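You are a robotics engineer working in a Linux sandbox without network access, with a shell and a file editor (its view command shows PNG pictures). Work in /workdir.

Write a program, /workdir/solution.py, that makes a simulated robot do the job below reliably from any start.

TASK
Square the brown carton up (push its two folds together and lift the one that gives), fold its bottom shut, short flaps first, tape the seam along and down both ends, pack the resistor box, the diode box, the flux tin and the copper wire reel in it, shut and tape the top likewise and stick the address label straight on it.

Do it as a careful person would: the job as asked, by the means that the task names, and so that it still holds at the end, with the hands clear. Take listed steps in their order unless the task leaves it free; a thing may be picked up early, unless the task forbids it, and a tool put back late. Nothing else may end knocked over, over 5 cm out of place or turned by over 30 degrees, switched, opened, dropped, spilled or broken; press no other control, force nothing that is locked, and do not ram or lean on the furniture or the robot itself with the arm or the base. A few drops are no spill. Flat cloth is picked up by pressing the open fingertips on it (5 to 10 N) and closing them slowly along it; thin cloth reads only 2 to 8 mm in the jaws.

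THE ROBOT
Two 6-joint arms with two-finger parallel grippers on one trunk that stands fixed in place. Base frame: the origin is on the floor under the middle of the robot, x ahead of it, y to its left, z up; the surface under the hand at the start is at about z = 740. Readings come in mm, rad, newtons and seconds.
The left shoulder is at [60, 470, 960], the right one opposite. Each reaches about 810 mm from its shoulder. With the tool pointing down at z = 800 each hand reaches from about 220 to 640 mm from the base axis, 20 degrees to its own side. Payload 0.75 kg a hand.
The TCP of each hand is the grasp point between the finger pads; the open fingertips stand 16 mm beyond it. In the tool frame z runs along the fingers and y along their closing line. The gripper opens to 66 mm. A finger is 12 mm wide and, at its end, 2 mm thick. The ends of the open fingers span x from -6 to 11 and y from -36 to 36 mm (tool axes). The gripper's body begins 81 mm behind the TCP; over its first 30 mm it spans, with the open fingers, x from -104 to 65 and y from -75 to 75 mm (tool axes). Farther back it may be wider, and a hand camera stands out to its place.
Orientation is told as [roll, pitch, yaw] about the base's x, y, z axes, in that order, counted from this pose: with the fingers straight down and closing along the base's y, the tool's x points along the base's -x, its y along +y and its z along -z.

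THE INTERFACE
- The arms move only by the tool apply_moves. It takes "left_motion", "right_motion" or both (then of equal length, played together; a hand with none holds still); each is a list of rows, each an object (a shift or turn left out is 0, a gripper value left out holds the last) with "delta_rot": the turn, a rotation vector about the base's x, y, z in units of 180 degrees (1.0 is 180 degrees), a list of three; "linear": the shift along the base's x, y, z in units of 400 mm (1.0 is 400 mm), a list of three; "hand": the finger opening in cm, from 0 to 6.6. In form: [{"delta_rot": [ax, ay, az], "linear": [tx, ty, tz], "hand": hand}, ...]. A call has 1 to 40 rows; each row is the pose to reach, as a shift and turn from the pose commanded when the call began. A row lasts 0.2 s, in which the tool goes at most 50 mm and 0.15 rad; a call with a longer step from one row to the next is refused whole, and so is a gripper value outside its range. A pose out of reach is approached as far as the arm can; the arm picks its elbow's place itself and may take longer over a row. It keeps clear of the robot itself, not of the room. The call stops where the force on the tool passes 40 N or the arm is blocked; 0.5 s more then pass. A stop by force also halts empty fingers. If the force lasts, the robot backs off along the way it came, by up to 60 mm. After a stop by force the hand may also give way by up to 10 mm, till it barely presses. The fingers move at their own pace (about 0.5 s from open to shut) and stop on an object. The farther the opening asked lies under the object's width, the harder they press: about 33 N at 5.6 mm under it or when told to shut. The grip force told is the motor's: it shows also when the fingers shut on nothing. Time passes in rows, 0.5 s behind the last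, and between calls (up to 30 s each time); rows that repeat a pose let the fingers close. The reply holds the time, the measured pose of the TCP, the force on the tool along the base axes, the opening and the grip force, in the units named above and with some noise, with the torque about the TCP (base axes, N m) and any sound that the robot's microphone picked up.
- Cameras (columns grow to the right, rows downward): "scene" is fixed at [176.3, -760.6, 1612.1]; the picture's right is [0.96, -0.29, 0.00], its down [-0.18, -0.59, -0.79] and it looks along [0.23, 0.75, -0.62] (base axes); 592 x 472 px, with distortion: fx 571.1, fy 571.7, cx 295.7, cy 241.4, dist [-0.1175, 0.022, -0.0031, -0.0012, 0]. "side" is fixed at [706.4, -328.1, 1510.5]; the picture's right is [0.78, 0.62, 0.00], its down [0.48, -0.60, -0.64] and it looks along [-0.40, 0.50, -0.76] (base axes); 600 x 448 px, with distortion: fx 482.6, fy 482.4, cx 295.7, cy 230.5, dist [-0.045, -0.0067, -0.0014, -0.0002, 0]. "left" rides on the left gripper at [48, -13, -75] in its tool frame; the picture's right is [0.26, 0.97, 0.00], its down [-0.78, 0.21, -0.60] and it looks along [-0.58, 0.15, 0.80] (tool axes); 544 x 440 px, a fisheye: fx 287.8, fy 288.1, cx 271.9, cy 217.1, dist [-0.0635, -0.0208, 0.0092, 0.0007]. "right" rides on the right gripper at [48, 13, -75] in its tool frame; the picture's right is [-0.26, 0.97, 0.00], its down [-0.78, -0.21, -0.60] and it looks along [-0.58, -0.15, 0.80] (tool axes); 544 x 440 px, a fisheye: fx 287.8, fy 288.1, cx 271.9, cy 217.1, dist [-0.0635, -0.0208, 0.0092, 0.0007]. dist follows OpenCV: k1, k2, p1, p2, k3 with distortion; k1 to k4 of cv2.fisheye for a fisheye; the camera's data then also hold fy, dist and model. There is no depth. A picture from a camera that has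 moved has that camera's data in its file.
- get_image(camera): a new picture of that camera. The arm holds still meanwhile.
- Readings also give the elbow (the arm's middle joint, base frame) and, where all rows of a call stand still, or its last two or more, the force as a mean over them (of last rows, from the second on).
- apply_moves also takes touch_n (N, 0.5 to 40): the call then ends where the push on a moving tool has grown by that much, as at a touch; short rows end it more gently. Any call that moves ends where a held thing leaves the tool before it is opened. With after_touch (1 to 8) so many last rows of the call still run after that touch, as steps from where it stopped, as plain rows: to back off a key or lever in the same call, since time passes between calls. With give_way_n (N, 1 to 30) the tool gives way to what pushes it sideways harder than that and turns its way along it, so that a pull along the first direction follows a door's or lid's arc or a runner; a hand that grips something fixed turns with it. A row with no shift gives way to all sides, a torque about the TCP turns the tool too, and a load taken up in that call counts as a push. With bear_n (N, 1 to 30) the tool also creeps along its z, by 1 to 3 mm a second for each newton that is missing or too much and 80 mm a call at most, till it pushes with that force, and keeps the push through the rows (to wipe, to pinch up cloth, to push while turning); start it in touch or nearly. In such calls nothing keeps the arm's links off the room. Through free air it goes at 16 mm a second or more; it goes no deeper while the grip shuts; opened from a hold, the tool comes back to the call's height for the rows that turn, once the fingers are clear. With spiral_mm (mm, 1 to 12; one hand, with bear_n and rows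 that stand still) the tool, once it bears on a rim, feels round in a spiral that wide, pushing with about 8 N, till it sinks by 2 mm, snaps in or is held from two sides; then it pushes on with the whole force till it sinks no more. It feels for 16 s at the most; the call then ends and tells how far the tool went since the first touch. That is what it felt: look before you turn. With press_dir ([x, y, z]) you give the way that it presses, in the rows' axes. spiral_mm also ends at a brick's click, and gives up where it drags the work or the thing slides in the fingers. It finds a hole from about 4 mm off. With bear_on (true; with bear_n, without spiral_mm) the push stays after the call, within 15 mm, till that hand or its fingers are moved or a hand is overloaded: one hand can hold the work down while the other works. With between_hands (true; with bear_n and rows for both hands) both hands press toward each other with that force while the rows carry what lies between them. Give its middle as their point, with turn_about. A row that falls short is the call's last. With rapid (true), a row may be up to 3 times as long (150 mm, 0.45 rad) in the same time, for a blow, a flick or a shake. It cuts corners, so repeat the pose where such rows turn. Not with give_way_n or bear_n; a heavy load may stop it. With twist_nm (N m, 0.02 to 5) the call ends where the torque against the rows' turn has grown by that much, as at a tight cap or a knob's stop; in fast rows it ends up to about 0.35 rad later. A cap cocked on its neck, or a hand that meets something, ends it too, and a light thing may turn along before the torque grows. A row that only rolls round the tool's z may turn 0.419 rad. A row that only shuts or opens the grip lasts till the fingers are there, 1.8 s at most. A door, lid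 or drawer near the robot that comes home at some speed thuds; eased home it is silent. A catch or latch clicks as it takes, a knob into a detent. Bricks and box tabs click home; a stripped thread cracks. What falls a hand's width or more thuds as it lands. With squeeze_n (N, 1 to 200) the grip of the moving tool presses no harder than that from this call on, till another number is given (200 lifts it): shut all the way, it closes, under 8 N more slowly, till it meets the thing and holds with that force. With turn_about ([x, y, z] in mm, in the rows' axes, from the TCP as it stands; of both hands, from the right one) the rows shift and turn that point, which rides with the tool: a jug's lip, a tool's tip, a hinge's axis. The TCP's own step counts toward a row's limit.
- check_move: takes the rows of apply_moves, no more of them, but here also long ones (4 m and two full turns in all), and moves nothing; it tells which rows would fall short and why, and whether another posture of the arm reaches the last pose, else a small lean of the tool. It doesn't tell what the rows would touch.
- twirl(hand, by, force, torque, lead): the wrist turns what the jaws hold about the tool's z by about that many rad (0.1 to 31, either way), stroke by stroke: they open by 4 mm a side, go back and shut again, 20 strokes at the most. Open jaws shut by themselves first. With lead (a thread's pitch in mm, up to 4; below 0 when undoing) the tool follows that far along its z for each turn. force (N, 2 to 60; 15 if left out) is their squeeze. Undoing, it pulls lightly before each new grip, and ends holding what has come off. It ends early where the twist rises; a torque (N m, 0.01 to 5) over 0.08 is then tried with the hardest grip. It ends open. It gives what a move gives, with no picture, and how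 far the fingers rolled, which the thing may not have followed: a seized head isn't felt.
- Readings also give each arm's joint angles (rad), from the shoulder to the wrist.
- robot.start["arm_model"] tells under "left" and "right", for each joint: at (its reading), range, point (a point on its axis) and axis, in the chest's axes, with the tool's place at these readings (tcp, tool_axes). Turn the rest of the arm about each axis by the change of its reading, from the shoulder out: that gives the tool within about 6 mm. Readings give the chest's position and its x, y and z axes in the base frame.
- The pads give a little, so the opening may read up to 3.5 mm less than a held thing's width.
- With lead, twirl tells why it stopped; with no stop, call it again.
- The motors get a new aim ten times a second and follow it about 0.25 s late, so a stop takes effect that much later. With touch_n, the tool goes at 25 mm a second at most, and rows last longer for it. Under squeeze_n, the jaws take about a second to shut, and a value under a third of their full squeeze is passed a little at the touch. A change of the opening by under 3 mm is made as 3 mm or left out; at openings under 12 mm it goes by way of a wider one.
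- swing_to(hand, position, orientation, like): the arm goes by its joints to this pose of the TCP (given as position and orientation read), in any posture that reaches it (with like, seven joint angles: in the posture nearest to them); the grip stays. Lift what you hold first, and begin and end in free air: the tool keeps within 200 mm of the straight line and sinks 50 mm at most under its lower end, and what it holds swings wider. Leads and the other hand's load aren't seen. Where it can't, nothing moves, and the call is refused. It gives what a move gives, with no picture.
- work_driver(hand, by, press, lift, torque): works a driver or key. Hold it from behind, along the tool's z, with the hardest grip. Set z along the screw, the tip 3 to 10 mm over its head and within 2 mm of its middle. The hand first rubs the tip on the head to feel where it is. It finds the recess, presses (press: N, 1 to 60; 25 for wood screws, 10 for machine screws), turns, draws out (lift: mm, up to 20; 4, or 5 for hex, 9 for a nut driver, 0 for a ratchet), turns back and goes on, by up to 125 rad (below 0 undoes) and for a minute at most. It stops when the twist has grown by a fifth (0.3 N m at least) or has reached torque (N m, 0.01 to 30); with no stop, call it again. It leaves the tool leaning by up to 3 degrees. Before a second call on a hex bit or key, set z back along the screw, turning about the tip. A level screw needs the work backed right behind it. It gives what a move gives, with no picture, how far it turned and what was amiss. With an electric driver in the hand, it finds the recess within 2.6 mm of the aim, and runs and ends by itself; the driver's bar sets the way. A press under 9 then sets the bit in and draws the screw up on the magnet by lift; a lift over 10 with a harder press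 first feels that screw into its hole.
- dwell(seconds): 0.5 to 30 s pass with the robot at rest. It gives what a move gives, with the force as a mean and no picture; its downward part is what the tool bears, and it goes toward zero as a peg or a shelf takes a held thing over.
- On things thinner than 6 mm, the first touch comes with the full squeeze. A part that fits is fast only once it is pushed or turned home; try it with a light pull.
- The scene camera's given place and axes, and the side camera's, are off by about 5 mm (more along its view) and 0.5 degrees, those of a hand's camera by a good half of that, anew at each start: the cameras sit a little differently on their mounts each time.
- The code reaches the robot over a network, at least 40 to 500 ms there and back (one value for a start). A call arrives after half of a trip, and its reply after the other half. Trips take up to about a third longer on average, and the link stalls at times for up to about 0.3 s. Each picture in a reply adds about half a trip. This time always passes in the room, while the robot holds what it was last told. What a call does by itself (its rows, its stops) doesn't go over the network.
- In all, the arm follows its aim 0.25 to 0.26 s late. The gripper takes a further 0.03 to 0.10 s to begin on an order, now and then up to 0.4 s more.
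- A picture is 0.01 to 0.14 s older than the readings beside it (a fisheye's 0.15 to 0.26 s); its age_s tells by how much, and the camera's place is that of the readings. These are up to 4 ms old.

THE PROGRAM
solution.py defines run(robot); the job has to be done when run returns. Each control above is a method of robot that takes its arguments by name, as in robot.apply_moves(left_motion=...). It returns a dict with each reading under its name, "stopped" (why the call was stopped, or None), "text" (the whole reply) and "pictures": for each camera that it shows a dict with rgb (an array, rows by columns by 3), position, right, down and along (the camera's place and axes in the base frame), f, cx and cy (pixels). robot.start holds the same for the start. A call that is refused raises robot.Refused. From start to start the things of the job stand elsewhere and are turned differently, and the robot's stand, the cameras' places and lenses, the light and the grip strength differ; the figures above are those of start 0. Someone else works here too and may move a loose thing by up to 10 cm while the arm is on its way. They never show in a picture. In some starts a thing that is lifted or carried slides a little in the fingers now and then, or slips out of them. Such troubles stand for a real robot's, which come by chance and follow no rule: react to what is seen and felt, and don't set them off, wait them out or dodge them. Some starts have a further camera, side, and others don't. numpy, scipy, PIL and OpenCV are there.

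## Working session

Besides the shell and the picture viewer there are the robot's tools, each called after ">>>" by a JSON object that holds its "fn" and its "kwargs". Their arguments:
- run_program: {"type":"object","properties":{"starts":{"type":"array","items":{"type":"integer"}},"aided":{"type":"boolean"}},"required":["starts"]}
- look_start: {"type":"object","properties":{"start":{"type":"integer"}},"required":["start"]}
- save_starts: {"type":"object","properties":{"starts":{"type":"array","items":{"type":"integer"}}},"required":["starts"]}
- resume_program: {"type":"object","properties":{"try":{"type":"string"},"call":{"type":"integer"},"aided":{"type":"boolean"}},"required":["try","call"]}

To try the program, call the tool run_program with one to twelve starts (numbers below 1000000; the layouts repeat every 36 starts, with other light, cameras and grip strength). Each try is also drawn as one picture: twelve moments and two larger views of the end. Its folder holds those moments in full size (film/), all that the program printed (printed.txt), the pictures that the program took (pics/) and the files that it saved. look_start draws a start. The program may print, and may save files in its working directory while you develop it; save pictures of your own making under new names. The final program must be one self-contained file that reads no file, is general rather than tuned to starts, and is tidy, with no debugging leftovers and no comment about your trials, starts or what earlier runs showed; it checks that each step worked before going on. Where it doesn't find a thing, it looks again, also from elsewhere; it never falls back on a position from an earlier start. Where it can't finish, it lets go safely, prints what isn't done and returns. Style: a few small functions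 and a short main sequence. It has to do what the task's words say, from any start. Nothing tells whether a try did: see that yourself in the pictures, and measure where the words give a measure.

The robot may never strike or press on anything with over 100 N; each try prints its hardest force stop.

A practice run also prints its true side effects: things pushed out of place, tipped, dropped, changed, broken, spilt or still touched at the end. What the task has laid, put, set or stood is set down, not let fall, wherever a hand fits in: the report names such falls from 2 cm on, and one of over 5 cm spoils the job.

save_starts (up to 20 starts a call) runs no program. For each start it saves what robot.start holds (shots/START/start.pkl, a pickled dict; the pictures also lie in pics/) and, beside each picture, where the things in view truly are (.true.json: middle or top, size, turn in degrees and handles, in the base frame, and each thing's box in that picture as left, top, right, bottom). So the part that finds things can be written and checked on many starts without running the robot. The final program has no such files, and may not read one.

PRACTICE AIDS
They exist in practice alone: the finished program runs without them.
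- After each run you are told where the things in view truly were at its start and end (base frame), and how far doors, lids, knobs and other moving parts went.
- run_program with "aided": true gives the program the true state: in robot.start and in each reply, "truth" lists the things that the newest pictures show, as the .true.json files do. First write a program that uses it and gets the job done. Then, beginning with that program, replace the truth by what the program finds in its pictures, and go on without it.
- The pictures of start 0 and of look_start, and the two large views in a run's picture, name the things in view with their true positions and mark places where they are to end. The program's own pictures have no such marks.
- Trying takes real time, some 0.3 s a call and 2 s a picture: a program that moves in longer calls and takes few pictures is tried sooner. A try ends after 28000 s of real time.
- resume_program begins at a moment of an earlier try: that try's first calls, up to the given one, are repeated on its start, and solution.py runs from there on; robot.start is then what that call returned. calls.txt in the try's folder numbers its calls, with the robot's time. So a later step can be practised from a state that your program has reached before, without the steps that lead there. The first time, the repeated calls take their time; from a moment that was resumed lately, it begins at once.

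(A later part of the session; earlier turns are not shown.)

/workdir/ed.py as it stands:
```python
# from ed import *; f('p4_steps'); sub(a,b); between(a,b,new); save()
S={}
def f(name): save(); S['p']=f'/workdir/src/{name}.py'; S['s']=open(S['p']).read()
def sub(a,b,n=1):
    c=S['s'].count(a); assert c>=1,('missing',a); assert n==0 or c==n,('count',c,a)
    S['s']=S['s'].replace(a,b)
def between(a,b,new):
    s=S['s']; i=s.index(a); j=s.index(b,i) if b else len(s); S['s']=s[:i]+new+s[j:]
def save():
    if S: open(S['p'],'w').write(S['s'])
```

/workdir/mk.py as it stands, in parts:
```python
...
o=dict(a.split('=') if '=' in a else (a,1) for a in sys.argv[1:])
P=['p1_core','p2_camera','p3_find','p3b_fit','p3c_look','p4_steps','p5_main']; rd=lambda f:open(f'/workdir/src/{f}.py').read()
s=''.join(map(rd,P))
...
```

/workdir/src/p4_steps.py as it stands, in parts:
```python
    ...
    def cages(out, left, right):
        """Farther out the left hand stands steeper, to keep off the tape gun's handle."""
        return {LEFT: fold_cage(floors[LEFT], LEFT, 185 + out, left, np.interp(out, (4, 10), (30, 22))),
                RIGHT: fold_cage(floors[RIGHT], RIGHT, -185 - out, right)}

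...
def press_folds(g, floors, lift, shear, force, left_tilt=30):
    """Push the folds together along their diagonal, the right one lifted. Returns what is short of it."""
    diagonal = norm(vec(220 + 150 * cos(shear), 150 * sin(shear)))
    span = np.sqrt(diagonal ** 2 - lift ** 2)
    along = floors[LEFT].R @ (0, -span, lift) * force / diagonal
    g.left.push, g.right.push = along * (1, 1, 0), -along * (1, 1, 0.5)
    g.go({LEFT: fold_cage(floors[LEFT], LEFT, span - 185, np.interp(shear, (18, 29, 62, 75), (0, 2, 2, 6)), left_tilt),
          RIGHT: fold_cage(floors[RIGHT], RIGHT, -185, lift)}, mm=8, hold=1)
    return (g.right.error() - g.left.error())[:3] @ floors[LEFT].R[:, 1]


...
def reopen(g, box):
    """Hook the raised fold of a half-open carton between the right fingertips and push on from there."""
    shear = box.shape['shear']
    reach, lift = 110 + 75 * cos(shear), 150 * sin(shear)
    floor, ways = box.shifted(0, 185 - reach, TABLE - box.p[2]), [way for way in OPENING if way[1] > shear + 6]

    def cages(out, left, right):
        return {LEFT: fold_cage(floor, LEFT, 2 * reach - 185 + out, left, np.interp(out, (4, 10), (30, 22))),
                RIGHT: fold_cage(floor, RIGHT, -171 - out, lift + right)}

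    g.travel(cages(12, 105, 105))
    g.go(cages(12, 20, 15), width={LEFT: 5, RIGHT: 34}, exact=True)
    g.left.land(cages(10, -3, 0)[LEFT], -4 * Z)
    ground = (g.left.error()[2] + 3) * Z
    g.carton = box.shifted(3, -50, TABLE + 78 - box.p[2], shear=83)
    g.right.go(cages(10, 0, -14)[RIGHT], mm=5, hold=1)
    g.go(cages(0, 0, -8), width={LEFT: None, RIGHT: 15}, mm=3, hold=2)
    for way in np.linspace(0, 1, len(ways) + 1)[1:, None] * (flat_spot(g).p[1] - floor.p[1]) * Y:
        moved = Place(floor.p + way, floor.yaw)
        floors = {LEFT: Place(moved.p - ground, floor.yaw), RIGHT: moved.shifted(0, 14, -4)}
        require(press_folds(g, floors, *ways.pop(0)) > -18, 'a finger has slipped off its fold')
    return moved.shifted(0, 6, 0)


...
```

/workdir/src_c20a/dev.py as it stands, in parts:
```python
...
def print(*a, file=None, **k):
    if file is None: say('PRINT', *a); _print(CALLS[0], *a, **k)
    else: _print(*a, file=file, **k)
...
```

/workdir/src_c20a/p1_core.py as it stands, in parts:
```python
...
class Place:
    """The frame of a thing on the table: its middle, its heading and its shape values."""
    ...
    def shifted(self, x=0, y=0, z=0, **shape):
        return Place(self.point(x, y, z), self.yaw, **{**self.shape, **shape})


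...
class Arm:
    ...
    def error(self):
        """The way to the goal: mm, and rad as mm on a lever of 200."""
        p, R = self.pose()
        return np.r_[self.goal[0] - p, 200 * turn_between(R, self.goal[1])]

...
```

View /workdir/v/a.png

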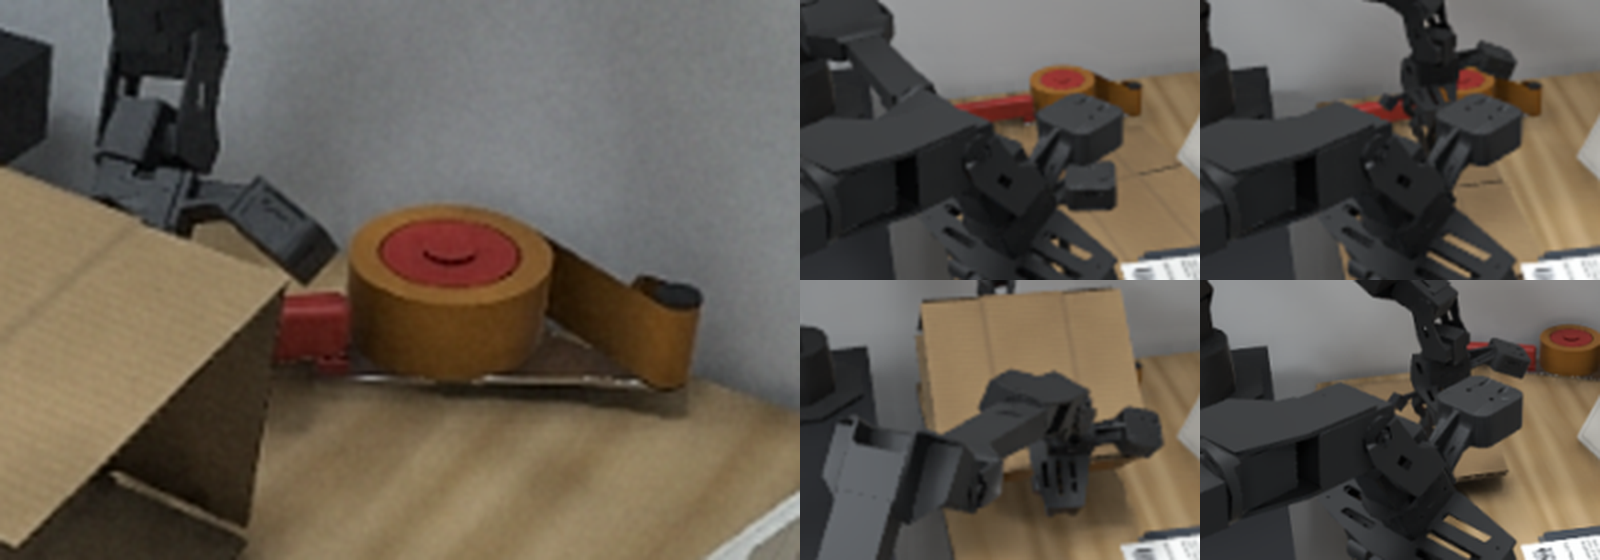

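```bash
cd /workdir; sed -n 246,266p runs/131_start4104/calls.txt | tr '\n' ';'; echo; for r in 133 134 135; do echo == $r; head -3 runs/${r}_start4104/dev.txt | cut -c1-160; grep -h "press_folds" runs/${r}_start4104/dev.txt | cut -c1-200 | tail -5; done; cat > solution.py <<'EOF'
import numpy as np
def run(robot):
    s = robot.start
    print(s['t'], s['left_position'], s['left_orientation'], s['left_joint angles'], s['left_elbow'])
    for c in ('side', 'left'):
        r = robot.get_image(camera=c)
        for t in r.get('truth', []):
            if 'gun' in t['name'] or 'roll' in t['name']: print(c, t)
EOF
```

```text
246 497.4 s apply_moves;247 501.6 s apply_moves;248 503.1 s apply_moves;249 507.0 s apply_moves;250 510.3 s apply_moves;251 511.4 s dwell;252 511.6 s get_image;253 512.8 s dwell;254 513.0 s get_image;255 517.9 s apply_moves;256 521.7 s apply_moves;257 523.0 s apply_moves;258 524.1 s apply_moves;259 525.5 s apply_moves;260 526.4 s apply_moves;261 527.3 s apply_moves;262 528.4 s apply_moves;263 530.4 s apply_moves;264 532.5 s apply_moves;265 534.1 s apply_moves;266 535.2 s apply_moves;
== 133
218 STAGE 2 expt(g) t712
219    .  t712 l 323,398,1090 e0,0,0 F1,1,1 w66  
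220    .  t713 r 274,46,1045 e-1,0,-1 F1,2,1 w66  
== 134
218 STAGE 2 expt(g) t510
219    .  t511 l 347,345,1066 e0,0,0 F1,1,0 w66  
220    .  t512 r 250,62,1008 e0,-1,-1 F0,4,1 w66  
244    . square_up/pop/press_folds t549 l 368,381,741 e1,1,0 F3,4,-5 w5 r 366,76,869 e1,-2,-1 F1,-3,-2 w14  
245    . square_up/pop/press_folds t550 l 371,354,741 e-2,-4,-1 F-5,10,10 w5 r 366,76,883 e0,-2,-2 F1,-2,-3 w14  
246    . square_up/pop/press_folds t552 l 372,335,741 e-3,-13,-3 F-1,-1,2 w5 r 365,76,886 e1,-2,-3 F-2,-4,0 w15 stopped in row 5 (left hand): the force on the tool passed its limit at 40 N (the readin
247    . square_up/pop/press_folds t553 l 372,335,741 e0,0,0 F0,0,-1 w5  
248    . square_up/pop/press_folds t553 r 365,76,886 e0,0,0 F0,2,0 w15  
== 135
218 STAGE 2 expt(g) t646
219    .  t647 l 347,344,1066 e0,0,0 F0,1,-1 w66  
220    .  t648 r 252,61,1007 e0,-1,0 F0,2,0 w66  
```

```bash
cd /workdir; python3 mk.py resume='132_start4104:2' stop=4 x=x9 quit=1; sed -n 286,292p runs/131_start4104/calls.txt | tr '\n' ';'; sed -n 120,200p src/dev.py
```

```text
resume 132_start4104 call 218
286 568.3 s get_image;287 569.5 s dwell;288 569.7 s get_image;289 574.7 s apply_moves;290 579.3 s apply_moves;291 580.7 s apply_moves;292 581.9 s apply_moves;_roll_tape = roll_tape
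def roll_tape(g, box):
    n = CALLS[0]; _roll_tape(g, box); print('rips', [l.count('rip') for l in open('dev.txt') if ' . ' in l and 'roll_tape' in l and int(l.split()[0]) > n and 'rip' in l])
_go = Arm.go
def trace(g, want):
    T = truths(g, [], lambda T: 'red tape gun' in T and len(wall_centres(T)[1]) == 4); t = T.get('red tape gun'); a, C = wall_centres(T)
    if not t or len(C) < 4: return say('TRACE none')
    c = sum(C.values()) / 4; u = C['left'] - C['right']; yaw = (np.degrees(np.arctan2(u[1], u[0])) + 65) % 180 - 65; top = Place(c + 55 * Z, yaw)
    d = vec(*t['centre']) - t['handles'][0]; d /= norm(d); y = g.left.pose()[1][:, 1]; z = np.cross(d, y); z /= norm(z); z *= np.sign(z @ g.left.pose()[1] @ gun_axes(g.grip[0])[:, 2])
    G = np.c_[d, np.cross(z, d), z] @ turn(Z, -10.4); r = top.local(t['centre'] + G @ ROLLER); A = top.R.T @ G
    say('TRACE want', I(want), 'roller', I(r), 'axis x%.0f z%.0f' % (np.degrees(A[0, 2]), np.degrees(A[2, 2])), 'lean %.0f' % np.degrees(np.arctan2(-A[0, 0], -A[2, 0])), 'box', I(c[:2]), '%.1f' % yaw, 'gy%d t%d' % (t['yaw'], t['tilt']),
        'flaps', I([T[k]['now'] for k in T if ('front' in k or 'back' in k) and 'flap' in k and T[k]['centre'][2] > c[2]]), g.sounds.replace('heard:', ''))
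def go(self, *poses, **k):
    f = sys._getframe(1); _go(self, *poses, **k)
    if TRACE and f.f_code.co_name == 'roll': s = self.rig.sounds; trace(self.rig, f.f_locals['points'][-1]); self.rig.sounds = s
Arm.go = go
_tape_seen = tape_seen
def tape_seen(box, views):
    r = _tape_seen(box, views); LOG.append(dict(kind='tape', views=[v.record for v in views], true=plain(box), where=whence(), call=CALLS[0])); return r
_untaped = untaped
def untaped(g):
    r = _untaped(g); print('bare', r); return r if 'tape' in REAL else []
def run(robot):
    g = Rig(robot); AIDED[0] = 'truth' in robot.start; first = 0
    try:
        if RESUME:
            S = min(pickle.loads(zlib.decompress(base64.b64decode(RESUME))), key=lambda S: sum(norm(d['q'] - d['offsets'] - g.arms[h].joints()) for h, d in S['arms'].items()) + abs(S.get('t', g.last['t']) - g.last['t']) / 100); first = S['stage']; CALLS[0] = S['call']; CAMS[:] = S['cams']
            vars(g).update(rich(S['g']))
            for h, d in S['arms'].items(): vars(g.arms[h]).update(d)
        else:
            CAMS[:] = list(robot.start['pictures'])
            for arm in g.arms.values(): arm.anchor()
        for k, stage in enumerate(STAGES):
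            if k < first: continue
            STATES[k] = dict(state(g), stage=k); STATES[k] = pickle.loads(pickle.dumps(STATES[k])); say('STAGE', k, stage, 't%d' % g.last['t'])
            if k == STOP: break
            eval(stage)
        else: g.travel({}); print('DONE t%d' % g.last['t'])
    except (Setback, Unfinished) as what:
        print('Not done:', what, 'stage', k)
        if not QUIT: withdraw(g)
    finally:
        pickle.dump(STATES, open('states.pkl', 'wb')); pickle.dump(LOG, open('log.pkl', 'wb'))
SHUT = ['fold_shorts(g)', 'fold_longs(g)', 'tape(g)']
STAGES = (['calibrate(g)', 'clear_table(g)', 'square_up(g)', 'stand_on_top(g)', 'push_shorts_singly(g)'] + SHUT + ['tip_over(g)', 'stand_on_bottom(g)', 'pack_all(g)'] + SHUT + ['stick_label(g)'])
_withdraw = withdraw
def withdraw(g):
    FAILS.append(1)
    if len(FAILS) == QUIT: raise Unfinished('QUIT')
    _withdraw(g)
```

>>> {"fn": "resume_program", "kwargs": {"try": "131_start4104", "call": 250, "aided": true}}

```text
start 4104: the program ran to its end; ended at 619 s after 64 calls; force stops 0; side effects: pc carton back bottom is still touched; picture: runs/138_start4104/film.png
truly, at the start (base frame, mm): resistor box middle [322.0, 143.0, 755.0], turned 92.0 degrees; brown carton inside top [443.0, 332.0, 818.0], turned -81.0 degrees; diode box middle [362.0, 38.0, 754.0], turned -105.0 degrees; flux tin middle [406.0, -71.0, 753.0], turned -173.0 degrees; copper wire reel middle [325.0, -79.0, 756.0], turned 95.0 degrees; address label middle [490.0, -16.0, 815.0], turned -94.0 degrees; brown carton left wall middle [482.0, 373.0, 748.0], turned to 2.0 degrees (shut 90.0, open 0.0); brown carton left bottom flap middle [398.0, 360.0, 748.0], turned to 0.0 degrees (shut 90.0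, open 0.0); label feeder middle [516.0, -17.0, 777.0], turned -94.0 degrees; red tape gun middle [452.0, 548.0, 769.0], turned 3.0 degrees; brown carton front bottom flap middle [400.0, 325.0, 742.0], turned to 0.0 degrees (shut 90.0, open 0.0); brown carton left top flap middle [566.0, 386.0, 748.0], turned to 0.0 degrees (shut 90.0, open 0.0); brown carton front top flap middle [575.0, 352.0, 742.0], turned to 0.0 degrees (shut 90.0, open 0.0); brown carton right bottom flap middle [432.0, 143.0, 744.0], turned to -0.0 degrees (shut 90.0, open 0.0); blue banana plug middle [391.0, -188.0, 746.0], turned 90.0 degrees; black banana plug middle [329.0, -191.0, 746.0], turned 90.0 degrees
truly, at the end (base frame, mm): brown carton middle [404.0, 110.0, 867.0], turned 32.0 degrees; resistor box middle [313.0, -14.0, 755.0], turned 91.0 degrees; brown carton inside top [363.0, 175.0, 912.0], turned 32.0 degrees; diode box middle [384.0, -36.0, 754.0], turned 1.0 degrees; flux tin middle [405.0, -97.0, 753.0], turned 173.0 degrees; copper wire reel middle [344.0, -98.0, 756.0], turned -160.0 degrees; address label middle [490.0, -16.0, 815.0], turned -94.0 degrees; brown carton back bottom flap middle [345.0, 251.0, 956.0], turned to 0.2 degrees (shut 90.0, open 0.0); brown carton right bottom flap middle [469.0, 239.0, 953.0], turned to -0.0 degrees (shut 90.0, open 0.0); brown carton back wall middle [345.0, 252.0, 867.0], turned to 99.7 degrees (shut 90.0, open 0.0); brown carton right wall middle [470.0, 239.0, 868.0], turned to 80.3 degrees (shut 90.0, open 0.0); brown carton front bottom flap middle [403.0, 109.0, 956.0], turned to 0.1 degrees (shut 90.0, open 0.0); brown carton left bottom flap middle [279.0, 122.0, 951.0], turned to 0.0 degrees (shut 90.0, open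 0.0); brown carton left wall middle [279.0, 122.0, 866.0], turned to 80.3 degrees (shut 90.0, open 0.0); brown carton back top flap middle [346.0, 252.0, 778.0], turned to 0.0 degrees (shut 90.0, open 0.0); brown carton front top flap middle [404.0, 110.0, 778.0], turned to 1.3 degrees (shut 90.0, open 0.0)
truly, parts that move: brown carton left wall turns from 90 (shut) to 0 (open) degrees: 2 at the start, 2 to 135 on the way, 80.3 at the end; brown carton left bottom flap turns from 90 (shut) to 0 (open) degrees: 0 at the start, 0 to 0 on the way, 0 at the end; brown carton front bottom flap turns from 90 (shut) to 0 (open) degrees: 0 at the start, 0 to 0.1 on the way, 0.1 at the end; brown carton left top flap turns from 90 (shut) to 0 (open) degrees: 0 at the start, 0 to 0 on the way, 0 at the end; brown carton front top flap turns from 90 (shut) to 0 (open) degrees: 0 at the start, 0 to 1.3 on the way, 1.3 at the end; brown carton right bottom flap turns from 90 (shut) to 0 (open) degrees: -0 at the start, -0 to -0 on the way, -0 at the end; brown carton back bottom flap turns from 90 (shut) to 0 (open) degrees: 0 at the start, -6.5 to 0.2 on the way, 0.2 at the end; brown carton right wall turns from 90 (shut) to 0 (open) degrees: 2 at the start, 2 to 135 on the way, 80.3 at the end
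```

```bash
cd /workdir; grep -h "press_folds\|cage_folds\|PRINT\|GOT" runs/138_start4104/dev.txt | cut -c1-200 | sed 's/square_up\///'
```

```text
226 find_carton carton TRUE 366,269,746 y-1 llying s2 c0 n0 f0 r0 l0 t1 GOT 365,266,745 y-0 llying s2 c0 n0 f0 r0 l0 q78,80 0.8s
227    . cage_folds t522 l 369,471,847 e1,0,0 F1,0,3 w66  
228    . cage_folds t526 r 366,59,851 e-1,-1,-1 F-4,-6,2 w66  
229    . cage_folds t527 l 368,468,765 e1,0,-2 F1,1,2 w5 r 367,62,766 e-2,-1,-1 F1,1,2 w15  
230    . cage_folds t528 l 368,467,760 e2,1,2 F2,0,2 w5 r 364,60,763 e1,1,2 F1,2,3 w15  
231    . cage_folds t529 l 372,469,762 e-3,-1,0 F-1,-2,-3 w5 r 365,60,764 e0,1,1 F-1,-1,-3 w15  
232    . cage_folds t530 l 369,467,762 e0,1,0 F4,2,-3 w5  
233    . cage_folds t532 l 370,467,750 e0,-1,0 F1,0,1 w5  
234    . cage_folds t533 l 369,467,747 e0,-1,0 F0,0,3 w5  
235    . cage_folds t533 l 369,466,743 e0,0,0 F0,1,2 w5  
236    . cage_folds t535 l 369,467,739 e1,-1,0 F0,1,8 w5  
237    . cage_folds t537 r 366,62,741 e0,1,-4 F-8,-14,14 w15  
238    . cage_folds t538 l 367,458,739 e2,4,0 F-3,4,6 w5 r 363,70,741 e2,-4,-3 F-4,-11,5 w14  
239    . cage_folds/press_in t539 l 367,458,739 e2,-1,0 F-5,10,8 w4 r 364,72,741 e1,0,-3 F-6,-19,8 w13  
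240    . cage_folds/press_in t540 l 367,458,739 e2,-4,0 F-6,16,7 w3 r 365,73,741 e0,1,-3 F-8,-25,12 w13  
241    . pop/press_folds t542 l 368,458,739 e2,-1,0 F-4,5,7 w5 r 366,73,765 e0,0,0 F6,3,-3 w14  
242    . pop/press_folds t543 l 367,456,740 e2,1,-1 F-4,10,1 w4 r 364,73,765 e2,0,0 F4,-4,-2 w13  
243    . pop/press_folds t544 l 367,455,741 e2,2,-1 F-2,15,1 w3 r 364,73,765 e2,0,0 F-2,-16,-1 w13  
244    . pop/press_folds t545 l 366,455,741 e3,2,-2 F-2,23,0 w2 r 364,74,766 e1,-1,-1 F0,-20,0 w12  
245    . pop/press_folds t547 l 368,451,740 e1,0,0 F2,17,7 w4 r 364,75,788 e2,-2,-2 F5,-3,-2 w14  
246    . pop/press_folds t548 l 367,438,740 e2,1,1 F4,8,-4 w4 r 366,76,818 e0,-3,-5 F-1,-5,-2 w14  
247    . pop/press_folds t550 l 366,410,741 e3,1,0 F3,4,-5 w5 r 365,75,850 e1,-2,-4 F1,-4,-3 w14  
248    . pop/press_folds t552 l 367,380,740 e1,1,1 F3,4,-4 w5 r 364,75,871 e1,-2,-3 F-1,-2,-2 w14  
249    . pop/press_folds t554 l 366,349,744 e2,1,1 F-2,2,0 w5 r 364,75,884 e1,-2,-3 F0,-2,-2 w14  
250    . pop/press_folds t555 l 366,319,744 e2,1,0 F-3,2,1 w5 r 364,75,886 e1,-2,-3 F-1,-2,-3 w14  
266 find_carton carton TRUE 380,212,818 y-12 llying s82 c0 n0 f0 r0 l0 t0 GOT 378,209,818 y-12 llying s82 c0 n0 f0 r0 l0 q74 1.2s
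282 stand_on_top/find_carton carton TRUE 374,181,867 y31 lstanding s80 c0 n0 f0 r0 l0 t0 GOT 371,177,866 y32 lstanding s79 c0 n0 f0 r-1 l3 q60 2.0s
```

>>> {"fn": "resume_program", "kwargs": {"try": "131_start4104", "call": 288, "aided": true}}

```text
start 4104: the program ran to its end; ended at 606 s after 22 calls; force stops 2, the hardest at 48 N; side effects: pc carton right is still touched; pc carton back is still touched; pc carton left is still touched; picture: runs/139_start4104/film.png
truly, at the start (base frame, mm): resistor box middle [322.0, 143.0, 755.0], turned 92.0 degrees; brown carton inside top [443.0, 332.0, 818.0], turned -81.0 degrees; diode box middle [362.0, 38.0, 754.0], turned -105.0 degrees; flux tin middle [406.0, -71.0, 753.0], turned -173.0 degrees; copper wire reel middle [325.0, -79.0, 756.0], turned 95.0 degrees; address label middle [490.0, -16.0, 815.0], turned -94.0 degrees; brown carton left wall middle [482.0, 373.0, 748.0], turned to 2.0 degrees (shut 90.0, open 0.0); brown carton left bottom flap middle [398.0, 360.0, 748.0], turned to 0.0 degrees (shut 90.0, open 0.0); label feeder middle [516.0, -17.0, 777.0], turned -94.0 degrees; red tape gun middle [452.0, 548.0, 769.0], turned 3.0 degrees; brown carton front bottom flap middle [400.0, 325.0, 742.0], turned to 0.0 degrees (shut 90.0, open 0.0); brown carton left top flap middle [566.0, 386.0, 748.0], turned to 0.0 degrees (shut 90.0, open 0.0); brown carton front top flap middle [575.0, 352.0, 742.0], turned to 0.0 degrees (shut 90.0, open 0.0); brown carton right bottom flap middle [432.0, 143.0, 744.0], turned to -0.0 degrees (shut 90.0, open 0.0); blue banana plug middle [391.0, -188.0, 746.0], turned 90.0 degrees; black banana plug middle [329.0, -191.0,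 746.0], turned 90.0 degrees
truly, at the end (base frame, mm): brown carton middle [353.0, 243.0, 742.0], turned -85.0 degrees; resistor box middle [313.0, -14.0, 755.0], turned 91.0 degrees; brown carton inside top [308.0, 239.0, 819.0], turned -85.0 degrees; diode box middle [384.0, -36.0, 754.0], turned 1.0 degrees; flux tin middle [405.0, -97.0, 753.0], turned 173.0 degrees; copper wire reel middle [344.0, -98.0, 756.0], turned -160.0 degrees; address label middle [490.0, -16.0, 815.0], turned -94.0 degrees; brown carton left wall middle [347.0, 311.0, 806.0], turned to 54.2 degrees (shut 90.0, open 0.0); brown carton right wall middle [367.0, 89.0, 803.0], turned to 54.2 degrees (shut 90.0, open 0.0); brown carton left top flap middle [431.0, 318.0, 806.0], turned to 0.3 degrees (shut 90.0, open 0.0); brown carton back wall middle [361.0, 156.0, 867.0], turned to 125.8 degrees (shut 90.0, open 0.0); brown carton right top flap middle [452.0, 97.0, 804.0], turned to 1.3 degrees (shut 90.0, open 0.0); brown carton right bottom flap middle [282.0, 81.0, 804.0], turned to 0.8 degrees (shut 90.0, open 0.0); brown carton left bottom flap middle [262.0, 303.0, 806.0], turned to 0.1 degrees (shut 90.0, open 0.0); brown carton front top flap middle [441.0, 251.0, 742.0], turned to 0.8 degrees (shut 90.0, open 0.0); brown carton back top flap middle [449.0, 164.0, 868.0], turned to -0.6 degrees (shut 90.0, open 0.0)
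truly, parts that move: brown carton left wall turns from 90 (shut) to 0 (open) degrees: 2 at the start, 2 to 88.6 on the way, 54.2 at the end; brown carton left bottom flap turns from 90 (shut) to 0 (open) degrees: 0 at the start, 0 to 0.1 on the way, 0.1 at the end; brown carton front bottom flap turns from 90 (shut) to 0 (open) degrees: 0 at the start, 0 to 1 on the way, 1 at the end; brown carton left top flap turns from 90 (shut) to 0 (open) degrees: 0 at the start, 0 to 0.3 on the way, 0.3 at the end; brown carton front top flap turns from 90 (shut) to 0 (open) degrees: 0 at the start, 0 to 0.8 on the way, 0.8 at the end; brown carton right bottom flap turns from 90 (shut) to 0 (open) degrees: -0 at the start, -0 to 0.8 on the way, 0.8 at the end; brown carton back bottom flap turns from 90 (shut) to 0 (open) degrees: 0 at the start, 0 to 0 on the way, 0 at the end; brown carton right wall turns from 90 (shut) to 0 (open) degrees: 2 at the start, 2 to 88.6 on the way, 54.2 at the end
240 square the carton up: stopped in row 4 (left hand): the force on the tool passed its limit at 48 N (the readings are from after the stop); the commanded pose is now the measured one
240 Not done: QUIT stage 2
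```

```bash
cd /workdir; grep -h "reopen\|PRINT\|GOT" runs/139_start4104/dev.txt | cut -c1-190 | sed 's/square_up\///'; grep -n "def land" -A22 src/p1_core.py;  grep -n "    def go" -A48 src/p1_core.py | head -120
```

```text
226 find_carton carton TRUE 361,190,790 y2 llying s37 c0 n0 f0 r1 l0 t0 GOT 360,185,787 y2 llying s36 c0 n0 f0 r0 l0 q67 6.4s
227    . reopen t586 l 353,372,847 e2,1,0 F0,0,2 w66  
228    . reopen t590 r 369,8,938 e0,1,0 F1,1,3 w66  
229    . reopen t591 l 354,372,765 e1,1,-3 F1,-1,2 w5 r 370,6,848 e-1,2,0 F0,1,2 w34  
230    . reopen t592 l 355,373,761 e0,0,1 F1,-1,1 w5 r 369,9,847 e0,0,1 F1,1,1 w34  
231    . reopen t594 l 355,373,749 e0,-2,1 F1,2,2 w5  
232    . reopen t595 l 354,373,745 e1,-2,1 F0,1,2 w5  
233    . reopen t595 l 354,373,740 e1,-2,2 F-4,3,8 w5  
234    . reopen t596 l 354,373,740 e1,-2,-1 F-10,6,20 w5  
235    . reopen t598 r 370,12,822 e-1,-1,-3 F2,0,4 w34  
236    . reopen t600 l 355,369,741 e1,-8,1 F-8,15,19 w6 r 370,21,827 e-2,0,-2 F-4,-6,1 w15  
237    . reopen/press_folds t602 l 355,363,740 e1,-3,1 F-6,12,12 w5 r 371,40,852 e-3,-3,-6 F-3,-10,3 w16  
238    . reopen/press_folds t603 l 356,360,740 e1,-15,1 F0,2,0 w5 r 371,50,862 e-3,5,6 F2,0,7 w16 stopped in row 4 (left hand): the force on the tool passed its limit at 48 N (the 
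239    . reopen/press_folds t604 l 357,362,741 e0,-1,0 F0,2,-1 w5  
240    . reopen/press_folds t605 r 371,49,861 e0,0,0 F1,1,0 w16  
240 PRINT square the carton up: stopped in row 4 (left hand): the force on the tool passed its limit at 48 N (the readings are from after the stop); the commanded pose is now the measured on
240 PRINT Not done: QUIT stage 2
320:    def land(self, pose, push):
321-        """Come down in small steps and press. Returns how far over the pose a high surface has made it stay."""
322-        for up in (11, 7, 3):
323-            self.go(raised(pose, up), mm=4)
324-            if self.error()[2] < -4:
325-                break
326-        up = max(0, up - self.error()[2] - 4.5)
327-        self.go(raised(pose, up), push=push, mm=4, hold=1)
328-        return up
329-
330-    def rise(self, height, local=TIP):
331-        higher = raised(self.goal, max(1, height - self.tip(local)[2]))
332-        self.go(within_reach(self.hand, higher, 570), push=(0, 0, 0))
333-
334-    def grip(self, width, hold=2):
335-        self.go(self.goal, width=width, hold=hold)
336-
337-    def gauge(self):
338-        """A function of joint angles: the clearance from the room, the carton, the other arm and the limits."""
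339-        other, = (arm_balls(arm.hand, arm.q) for arm in self.rig.arms.values() if arm is not self)
340-        blocks = ROOM + self.rig.blocks
341-
342-        def room(q):
310:    def go(self, *poses, push=None, exact=False, **options):
311-        if push is not None:
312-            self.push = vec(*push)
313-        self.rig.move({self.hand: poses}, **options)
314-        if exact:
315-            self.rig.settle(self.hand)
316-
317-    def shift(self, x=0, y=0, z=0, **options):
318-        self.go((self.goal[0] + (x, y, z), self.goal[1]), **options)
319-
320-    def land(self, pose, push):
321-        """Come down in small steps and press. Returns how far over the pose a high surface has made it stay."""
322-        for up in (11, 7, 3):
323-            self.go(raised(pose, up), mm=4)
324-            if self.error()[2] < -4:
325-                break
326-        up = max(0, up - self.error()[2] - 4.5)
327-        self.go(raised(pose, up), push=push, mm=4, hold=1)
328-        return up
329-
330-    def rise(self, height, local=TIP):
331-        higher = raised(self.goal, max(1, height - self.tip(local)[2]))
332-        self.go(within_reach(self.hand, higher, 570), push=(0, 0, 0))
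333-
334-    def grip(self, width, hold=2):
335-        self.go(self.goal, width=width, hold=hold)
336-
337-    def gauge(self):
338-        """A function of joint angles: the clearance from the room, the carton, the other arm and the limits."""
339-        other, = (arm_balls(arm.hand, arm.q) for arm in self.rig.arms.values() if arm is not self)
340-        blocks = ROOM + self.rig.blocks
341-
342-        def room(q):
343-            balls = arm_balls(self.hand, q)
344-            apart = norm(balls[:, None, :3] - other[:, :3]) - balls[:, None, 3] - other[:, 3]
345-            return min(clearance(balls, blocks), clearance(balls[:-2], BASES), apart.min(), 15 + 200 * leeway(q))
346-        return room
347-
348-    def travel(self, pose, width=None, mm=46):
349-        """Go through free air."""
350-        self.push = np.zeros(3)
351-        goal = inverse(self.hand, pose, self.q[4])
352-        if abs(goal - self.q).max() > 0.001 or width and abs(width - self.width()) > 3:
353-            path = joint_path(route(self.gauge(), self.q, goal), 0.13)
354-            self.go(*[forward(self.hand, q) for q in path], width=width, mm=mm, rad=0.14)
355-
356-
357-class Rig:
358-    """Both arms, the newest readings and what is known of the things on the table."""
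--
414:    def go(self, *stations, exact=False, **options):
415-        """Move one hand or both through stations, each given as {hand: pose}."""
416-        self.move({hand: [station[hand] for station in stations] for hand in stations[0]}, **options)
417-        if exact:
418-            self.settle(*stations[0])
419-
420-    def travel(self, station, width=None):
421-        """Bring the hands of a station to their poses, and any other free hand to its rest."""
422-        for hand in sorted(set(HANDS) - self.holding, key=lambda hand: (hand in station, hand)):
423-            self.arms[hand].travel(station.get(hand, REST[hand]), width if hand in station else None)
424-
425-    def settle(self, *hands):
426-        """Work off what friction has left of the way, in free air."""
427-        for allowed in (1.5, 1.8, 2.3, 3, 4, 5):
428-            errors = {hand: self.arms[hand].error() for hand in hands}
429-            off = [hand for hand, e in errors.items() if max(norm(e[:3]), norm(e[3:]) / 1.6) > allowed]
430-            if not off:
431-                return
432-            for hand in off:
433-                self.arms[hand].learn()
434-            self.move({hand: [self.arms[hand].goal] for hand in off}, hold=1)
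```

```bash
cd /workdir; cat > e35.py <<'EOF'
from ed import *
f('p4_steps')
sub("np.interp(shear, (18, 29, 62, 75), (0, 2, 2, 6))","np.interp(shear, (18, 62), (0, 6))")
sub("""    ground = (g.left.error()[2] + 3) * Z
    g.carton""","""    ground = -2 - g.left.error()[2]
    g.left.go(cages(10, ground + 3, 0)[LEFT], push=(0, 0, 0))
    g.carton""")
sub("g.go(cages(0, 0, -8), width","g.go(cages(0, ground + 3, -8), width")
sub("floors = {LEFT: Place(moved.p - ground, floor.yaw), RIGHT: moved.shifted(0, 14, -4)}","floors = {LEFT: moved.shifted(0, 0, ground), RIGHT: moved.shifted(0, 14, -4)}")
save()
EOF
python3 e35.py; python3 mk.py resume='132_start4104:2' stop=3 x=x9 quit=1; tail -3 runs/133_start4104/calls.txt; grep -h "GOT" runs/133_start4104/dev.txt | cut -c1-160
```

```text
resume 132_start4104 call 218
584 1061.9 s apply_moves
585 1065.2 s apply_moves
586 1066.8 s apply_moves
226 square_up/find_carton carton TRUE 334,305,801 y5 llying s50 c0 n0 f0 r0 l0 t0 GOT 334,178,745 y-1 llying s2 c0 n0 f0 r0 l0 q5,67 2.0s
242 square_up/lay_ready/find_carton carton TRUE 349,393,762 y5 llying s13 c0 n0 f0 r0 l0 t1 GOT 374,192,745 y6 llying s2 c0 n0 f0 r0 l0 q4,67 0.8s
260 square_up/lay_ready/find_carton carton TRUE 370,440,760 y-17 llying s12 c0 n0 f0 r0 l0 t1 GOT 304,254,745 y-17 llying s2 c0 n0 f0 r0 l0 q4,68 0.7s
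279 square_up/lay_ready/find_carton carton TRUE 370,440,760 y-17 llying s12 c0 n0 f0 r0 l0 t1 GOT 302,253,745 y-17 llying s2 c0 n0 f0 r0 l0 q5,67 0.8s
297 square_up/lay_ready/find_carton carton TRUE 370,440,760 y-17 llying s12 c0 n0 f0 r0 l0 t1 GOT 304,253,745 y-16 llying s2 c0 n0 f0 r0 l0 q4,64 0.8s
316 square_up/lay_ready/find_carton carton TRUE 370,440,760 y-17 llying s12 c0 n0 f0 r0 l0 t1 GOT 302,253,745 y-17 llying s2 c0 n0 f0 r0 l0 q5,65 0.8s
337 square_up/find_carton carton TRUE 370,440,760 y-17 llying s12 c0 n0 f0 r0 l0 t1 GOT 303,252,745 y-17 llying s2 c0 n0 f0 r0 l0 q5,68 0.8s
356 square_up/lay_ready/find_carton carton TRUE 370,440,760 y-17 llying s12 c0 n0 f0 r0 l0 t1 GOT 303,253,745 y-17 llying s2 c0 n0 f0 r0 l0 q6,69 0.7s
375 square_up/lay_ready/find_carton carton TRUE 370,440,760 y-17 llying s12 c0 n0 f0 r0 l0 t1 GOT 302,253,745 y-17 llying s2 c0 n0 f0 r0 l0 q5,68 0.8s
393 square_up/lay_ready/find_carton carton TRUE 370,440,760 y-17 llying s12 c0 n0 f0 r0 l0 t1 GOT 304,252,745 y-16 llying s2 c0 n0 f0 r0 l0 q6,66 0.8s
410 square_up/lay_ready/find_carton carton TRUE 370,440,760 y-17 llying s12 c0 n0 f0 r0 l0 t1 GOT 302,253,745 y-17 llying s2 c0 n0 f0 r0 l0 q2,66 0.9s
427 square_up/lay_ready/find_carton carton TRUE 370,440,760 y-17 llying s12 c0 n0 f0 r0 l0 t1 GOT 304,252,745 y-16 llying s2 c0 n0 f0 r0 l0 q2,72 0.8s
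```

>>> {"fn": "resume_program", "kwargs": {"try": "131_start4104", "call": 288, "aided": true}}

```text
start 4104: the program ran to its end; ended at 642 s after 44 calls; force stops 0; side effects: none; picture: runs/140_start4104/film.png
truly, at the start (base frame, mm): resistor box middle [322.0, 143.0, 755.0], turned 92.0 degrees; brown carton inside top [443.0, 332.0, 818.0], turned -81.0 degrees; diode box middle [362.0, 38.0, 754.0], turned -105.0 degrees; flux tin middle [406.0, -71.0, 753.0], turned -173.0 degrees; copper wire reel middle [325.0, -79.0, 756.0], turned 95.0 degrees; address label middle [490.0, -16.0, 815.0], turned -94.0 degrees; brown carton left wall middle [482.0, 373.0, 748.0], turned to 2.0 degrees (shut 90.0, open 0.0); brown carton left bottom flap middle [398.0, 360.0, 748.0], turned to 0.0 degrees (shut 90.0, open 0.0); label feeder middle [516.0, -17.0, 777.0], turned -94.0 degrees; red tape gun middle [452.0, 548.0, 769.0], turned 3.0 degrees; brown carton front bottom flap middle [400.0, 325.0, 742.0], turned to 0.0 degrees (shut 90.0, open 0.0); brown carton left top flap middle [566.0, 386.0, 748.0], turned to 0.0 degrees (shut 90.0, open 0.0); brown carton front top flap middle [575.0, 352.0, 742.0], turned to 0.0 degrees (shut 90.0, open 0.0); brown carton right bottom flap middle [432.0, 143.0, 744.0], turned to -0.0 degrees (shut 90.0, open 0.0); blue banana plug middle [391.0, -188.0, 746.0], turned 90.0 degrees; black banana plug middle [329.0, -191.0, 746.0], turned 90.0 degrees
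truly, at the end (base frame, mm): brown carton middle [361.0, 222.0, 742.0], turned -86.0 degrees; resistor box middle [313.0, -14.0, 755.0], turned 91.0 degrees; diode box middle [384.0, -36.0, 754.0], turned 1.0 degrees; flux tin middle [405.0, -97.0, 753.0], turned 173.0 degrees; copper wire reel middle [344.0, -98.0, 756.0], turned -160.0 degrees; address label middle [490.0, -16.0, 815.0], turned -94.0 degrees; brown carton back wall middle [363.0, 207.0, 895.0], turned to 95.9 degrees (shut 90.0, open 0.0); brown carton back bottom flap middle [274.0, 201.0, 895.0], turned to 0.0 degrees (shut 90.0, open 0.0); brown carton back top flap middle [451.0, 214.0, 895.0], turned to -0.6 degrees (shut 90.0, open 0.0); brown carton right bottom flap middle [286.0, 97.0, 818.0], turned to 0.8 degrees (shut 90.0, open 0.0); brown carton left wall middle [354.0, 326.0, 818.0], turned to 84.1 degrees (shut 90.0, open 0.0); brown carton left bottom flap middle [269.0, 320.0, 818.0], turned to 0.1 degrees (shut 90.0, open 0.0); brown carton right wall middle [371.0, 103.0, 818.0], turned to 84.1 degrees (shut 90.0, open 0.0); brown carton left top flap middle [438.0, 333.0, 818.0], turned to 0.3 degrees (shut 90.0, open 0.0); brown carton right top flap middle [455.0, 111.0, 818.0], turned to 1.2 degrees (shut 90.0, open 0.0); black banana plug middle [329.0, -191.0, 746.0], turned 90.0 degrees
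truly, parts that move: brown carton left wall turns from 90 (shut) to 0 (open) degrees: 2 at the start, 2 to 135 on the way, 84.1 at the end; brown carton left bottom flap turns from 90 (shut) to 0 (open) degrees: 0 at the start, 0 to 0.1 on the way, 0.1 at the end; brown carton front bottom flap turns from 90 (shut) to 0 (open) degrees: 0 at the start, 0 to 1.2 on the way, 1.1 at the end; brown carton left top flap turns from 90 (shut) to 0 (open) degrees: 0 at the start, 0 to 0.3 on the way, 0.3 at the end; brown carton front top flap turns from 90 (shut) to 0 (open) degrees: 0 at the start, 0 to 0.8 on the way, 0.8 at the end; brown carton right bottom flap turns from 90 (shut) to 0 (open) degrees: -0 at the start, -0 to 0.8 on the way, 0.8 at the end; brown carton back bottom flap turns from 90 (shut) to 0 (open) degrees: 0 at the start, 0 to 0 on the way, 0 at the end; brown carton back wall turns from 90 (shut) to 0 (open) degrees: 142.6 at the start, 45 to 143.8 on the way, 95.9 at the end
```

```bash
cd /workdir; grep -h "reopen\|PRINT\|GOT\|overfold" runs/140_start4104/dev.txt | cut -c1-190 | sed 's/square_up\///'
```

```text
226 find_carton carton TRUE 361,190,790 y2 llying s37 c0 n0 f0 r1 l0 t0 GOT 360,186,787 y2 llying s36 c0 n0 f0 r0 l0 q67 6.4s
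227    . reopen t586 l 353,372,847 e2,1,0 F0,0,2 w66  
228    . reopen t590 r 369,8,938 e0,1,0 F0,0,2 w66  
229    . reopen t591 l 354,372,765 e1,1,-3 F2,0,2 w5 r 370,7,848 e-1,2,0 F1,0,2 w34  
230    . reopen t592 l 354,374,761 e1,-1,2 F1,0,2 w5 r 369,7,846 e0,1,2 F-1,-1,2 w34  
231    . reopen t593 l 356,374,761 e-1,-1,1 F-1,-1,-4 w5 r 372,12,850 e-3,-4,-2 F-4,-5,0 w34  
232    . reopen t594 r 368,8,845 e1,0,3 F3,5,-3 w34  
233    . reopen t595 r 368,8,847 e1,0,1 F1,0,-4 w34  
234    . reopen t597 l 358,371,750 e-3,0,0 F-2,0,2 w5  
235    . reopen t598 l 358,371,747 e-3,0,-1 F-1,1,2 w5  
236    . reopen t599 l 357,370,742 e-2,0,0 F-2,0,2 w5  
237    . reopen t600 l 358,371,740 e-3,0,-1 F-6,1,10 w5  
238    . reopen t601 l 357,371,743 e-3,0,1 F1,-1,-5 w5  
239    . reopen t603 r 368,11,824 e1,0,-5 F2,2,2 w34  
240    . reopen t605 l 359,364,743 e-3,-3,1 F0,3,1 w5 r 370,18,829 e-1,2,-4 F-4,-8,4 w15  
241    . reopen/press_folds t606 l 356,361,743 e0,-1,1 F-1,6,0 w4 r 369,39,853 e0,-1,-7 F-4,-9,4 w16  
242    . reopen/press_folds t608 l 357,346,745 e1,0,2 F-2,4,-3 w5 r 369,55,874 e0,-1,-6 F-5,-8,2 w16  
243    . reopen/press_folds t609 l 358,330,745 e1,1,1 F-4,2,1 w5 r 368,73,886 e1,-2,-6 F-4,-8,2 w16  
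244    . reopen/press_folds t611 l 360,317,745 e0,1,0 F-3,2,1 w5 r 367,91,889 e2,-3,-7 F-4,-8,2 w16  
245    . overfold t612 r 367,82,889 e2,1,-7 F5,4,9 w16  
246    . overfold t614 l 360,393,944 e0,0,1 F0,-1,-3 w5  
247    . overfold t616 r 365,111,886 e2,-2,-7 F-2,-5,12 w17  
248    . overfold t617 r 362,137,879 e4,-2,-7 F-2,-4,10 w17  
249    . overfold t619 r 359,163,863 e5,-3,-1 F-4,-6,7 w16  
250    . overfold t620 r 358,179,845 e6,0,6 F-4,-8,3 w15  
251    . overfold t621 r 360,196,842 e4,-2,-2 F-4,-11,5 w15  
252    . overfold t622 r 361,201,842 e3,-1,-7 F-5,-12,7 w15  
253    . overfold t628 r 369,63,892 e1,-1,0 F6,8,-1 w15  
254    . overfold t629 r 359,33,932 e0,-1,0 F4,6,0 w15  
262 find_carton carton TRUE 362,214,818 y5 llying s84 c0 n0 f0 r0 l0 t0 GOT 360,213,818 y4 llying s85 c0 n0 f0 r0 l0 q78 1.3s
```

```bash
cd /workdir; cp -r src src_c21a; python3 mk.py final; awk 'length>120' solution.py | wc -l; wc -l solution.py; python3 -m pyflakes solution.py 2>&1 | head; cp solution.py final_v5.py
```

```text
0
2128 solution.py
python3.13: No module named pyflakes
```

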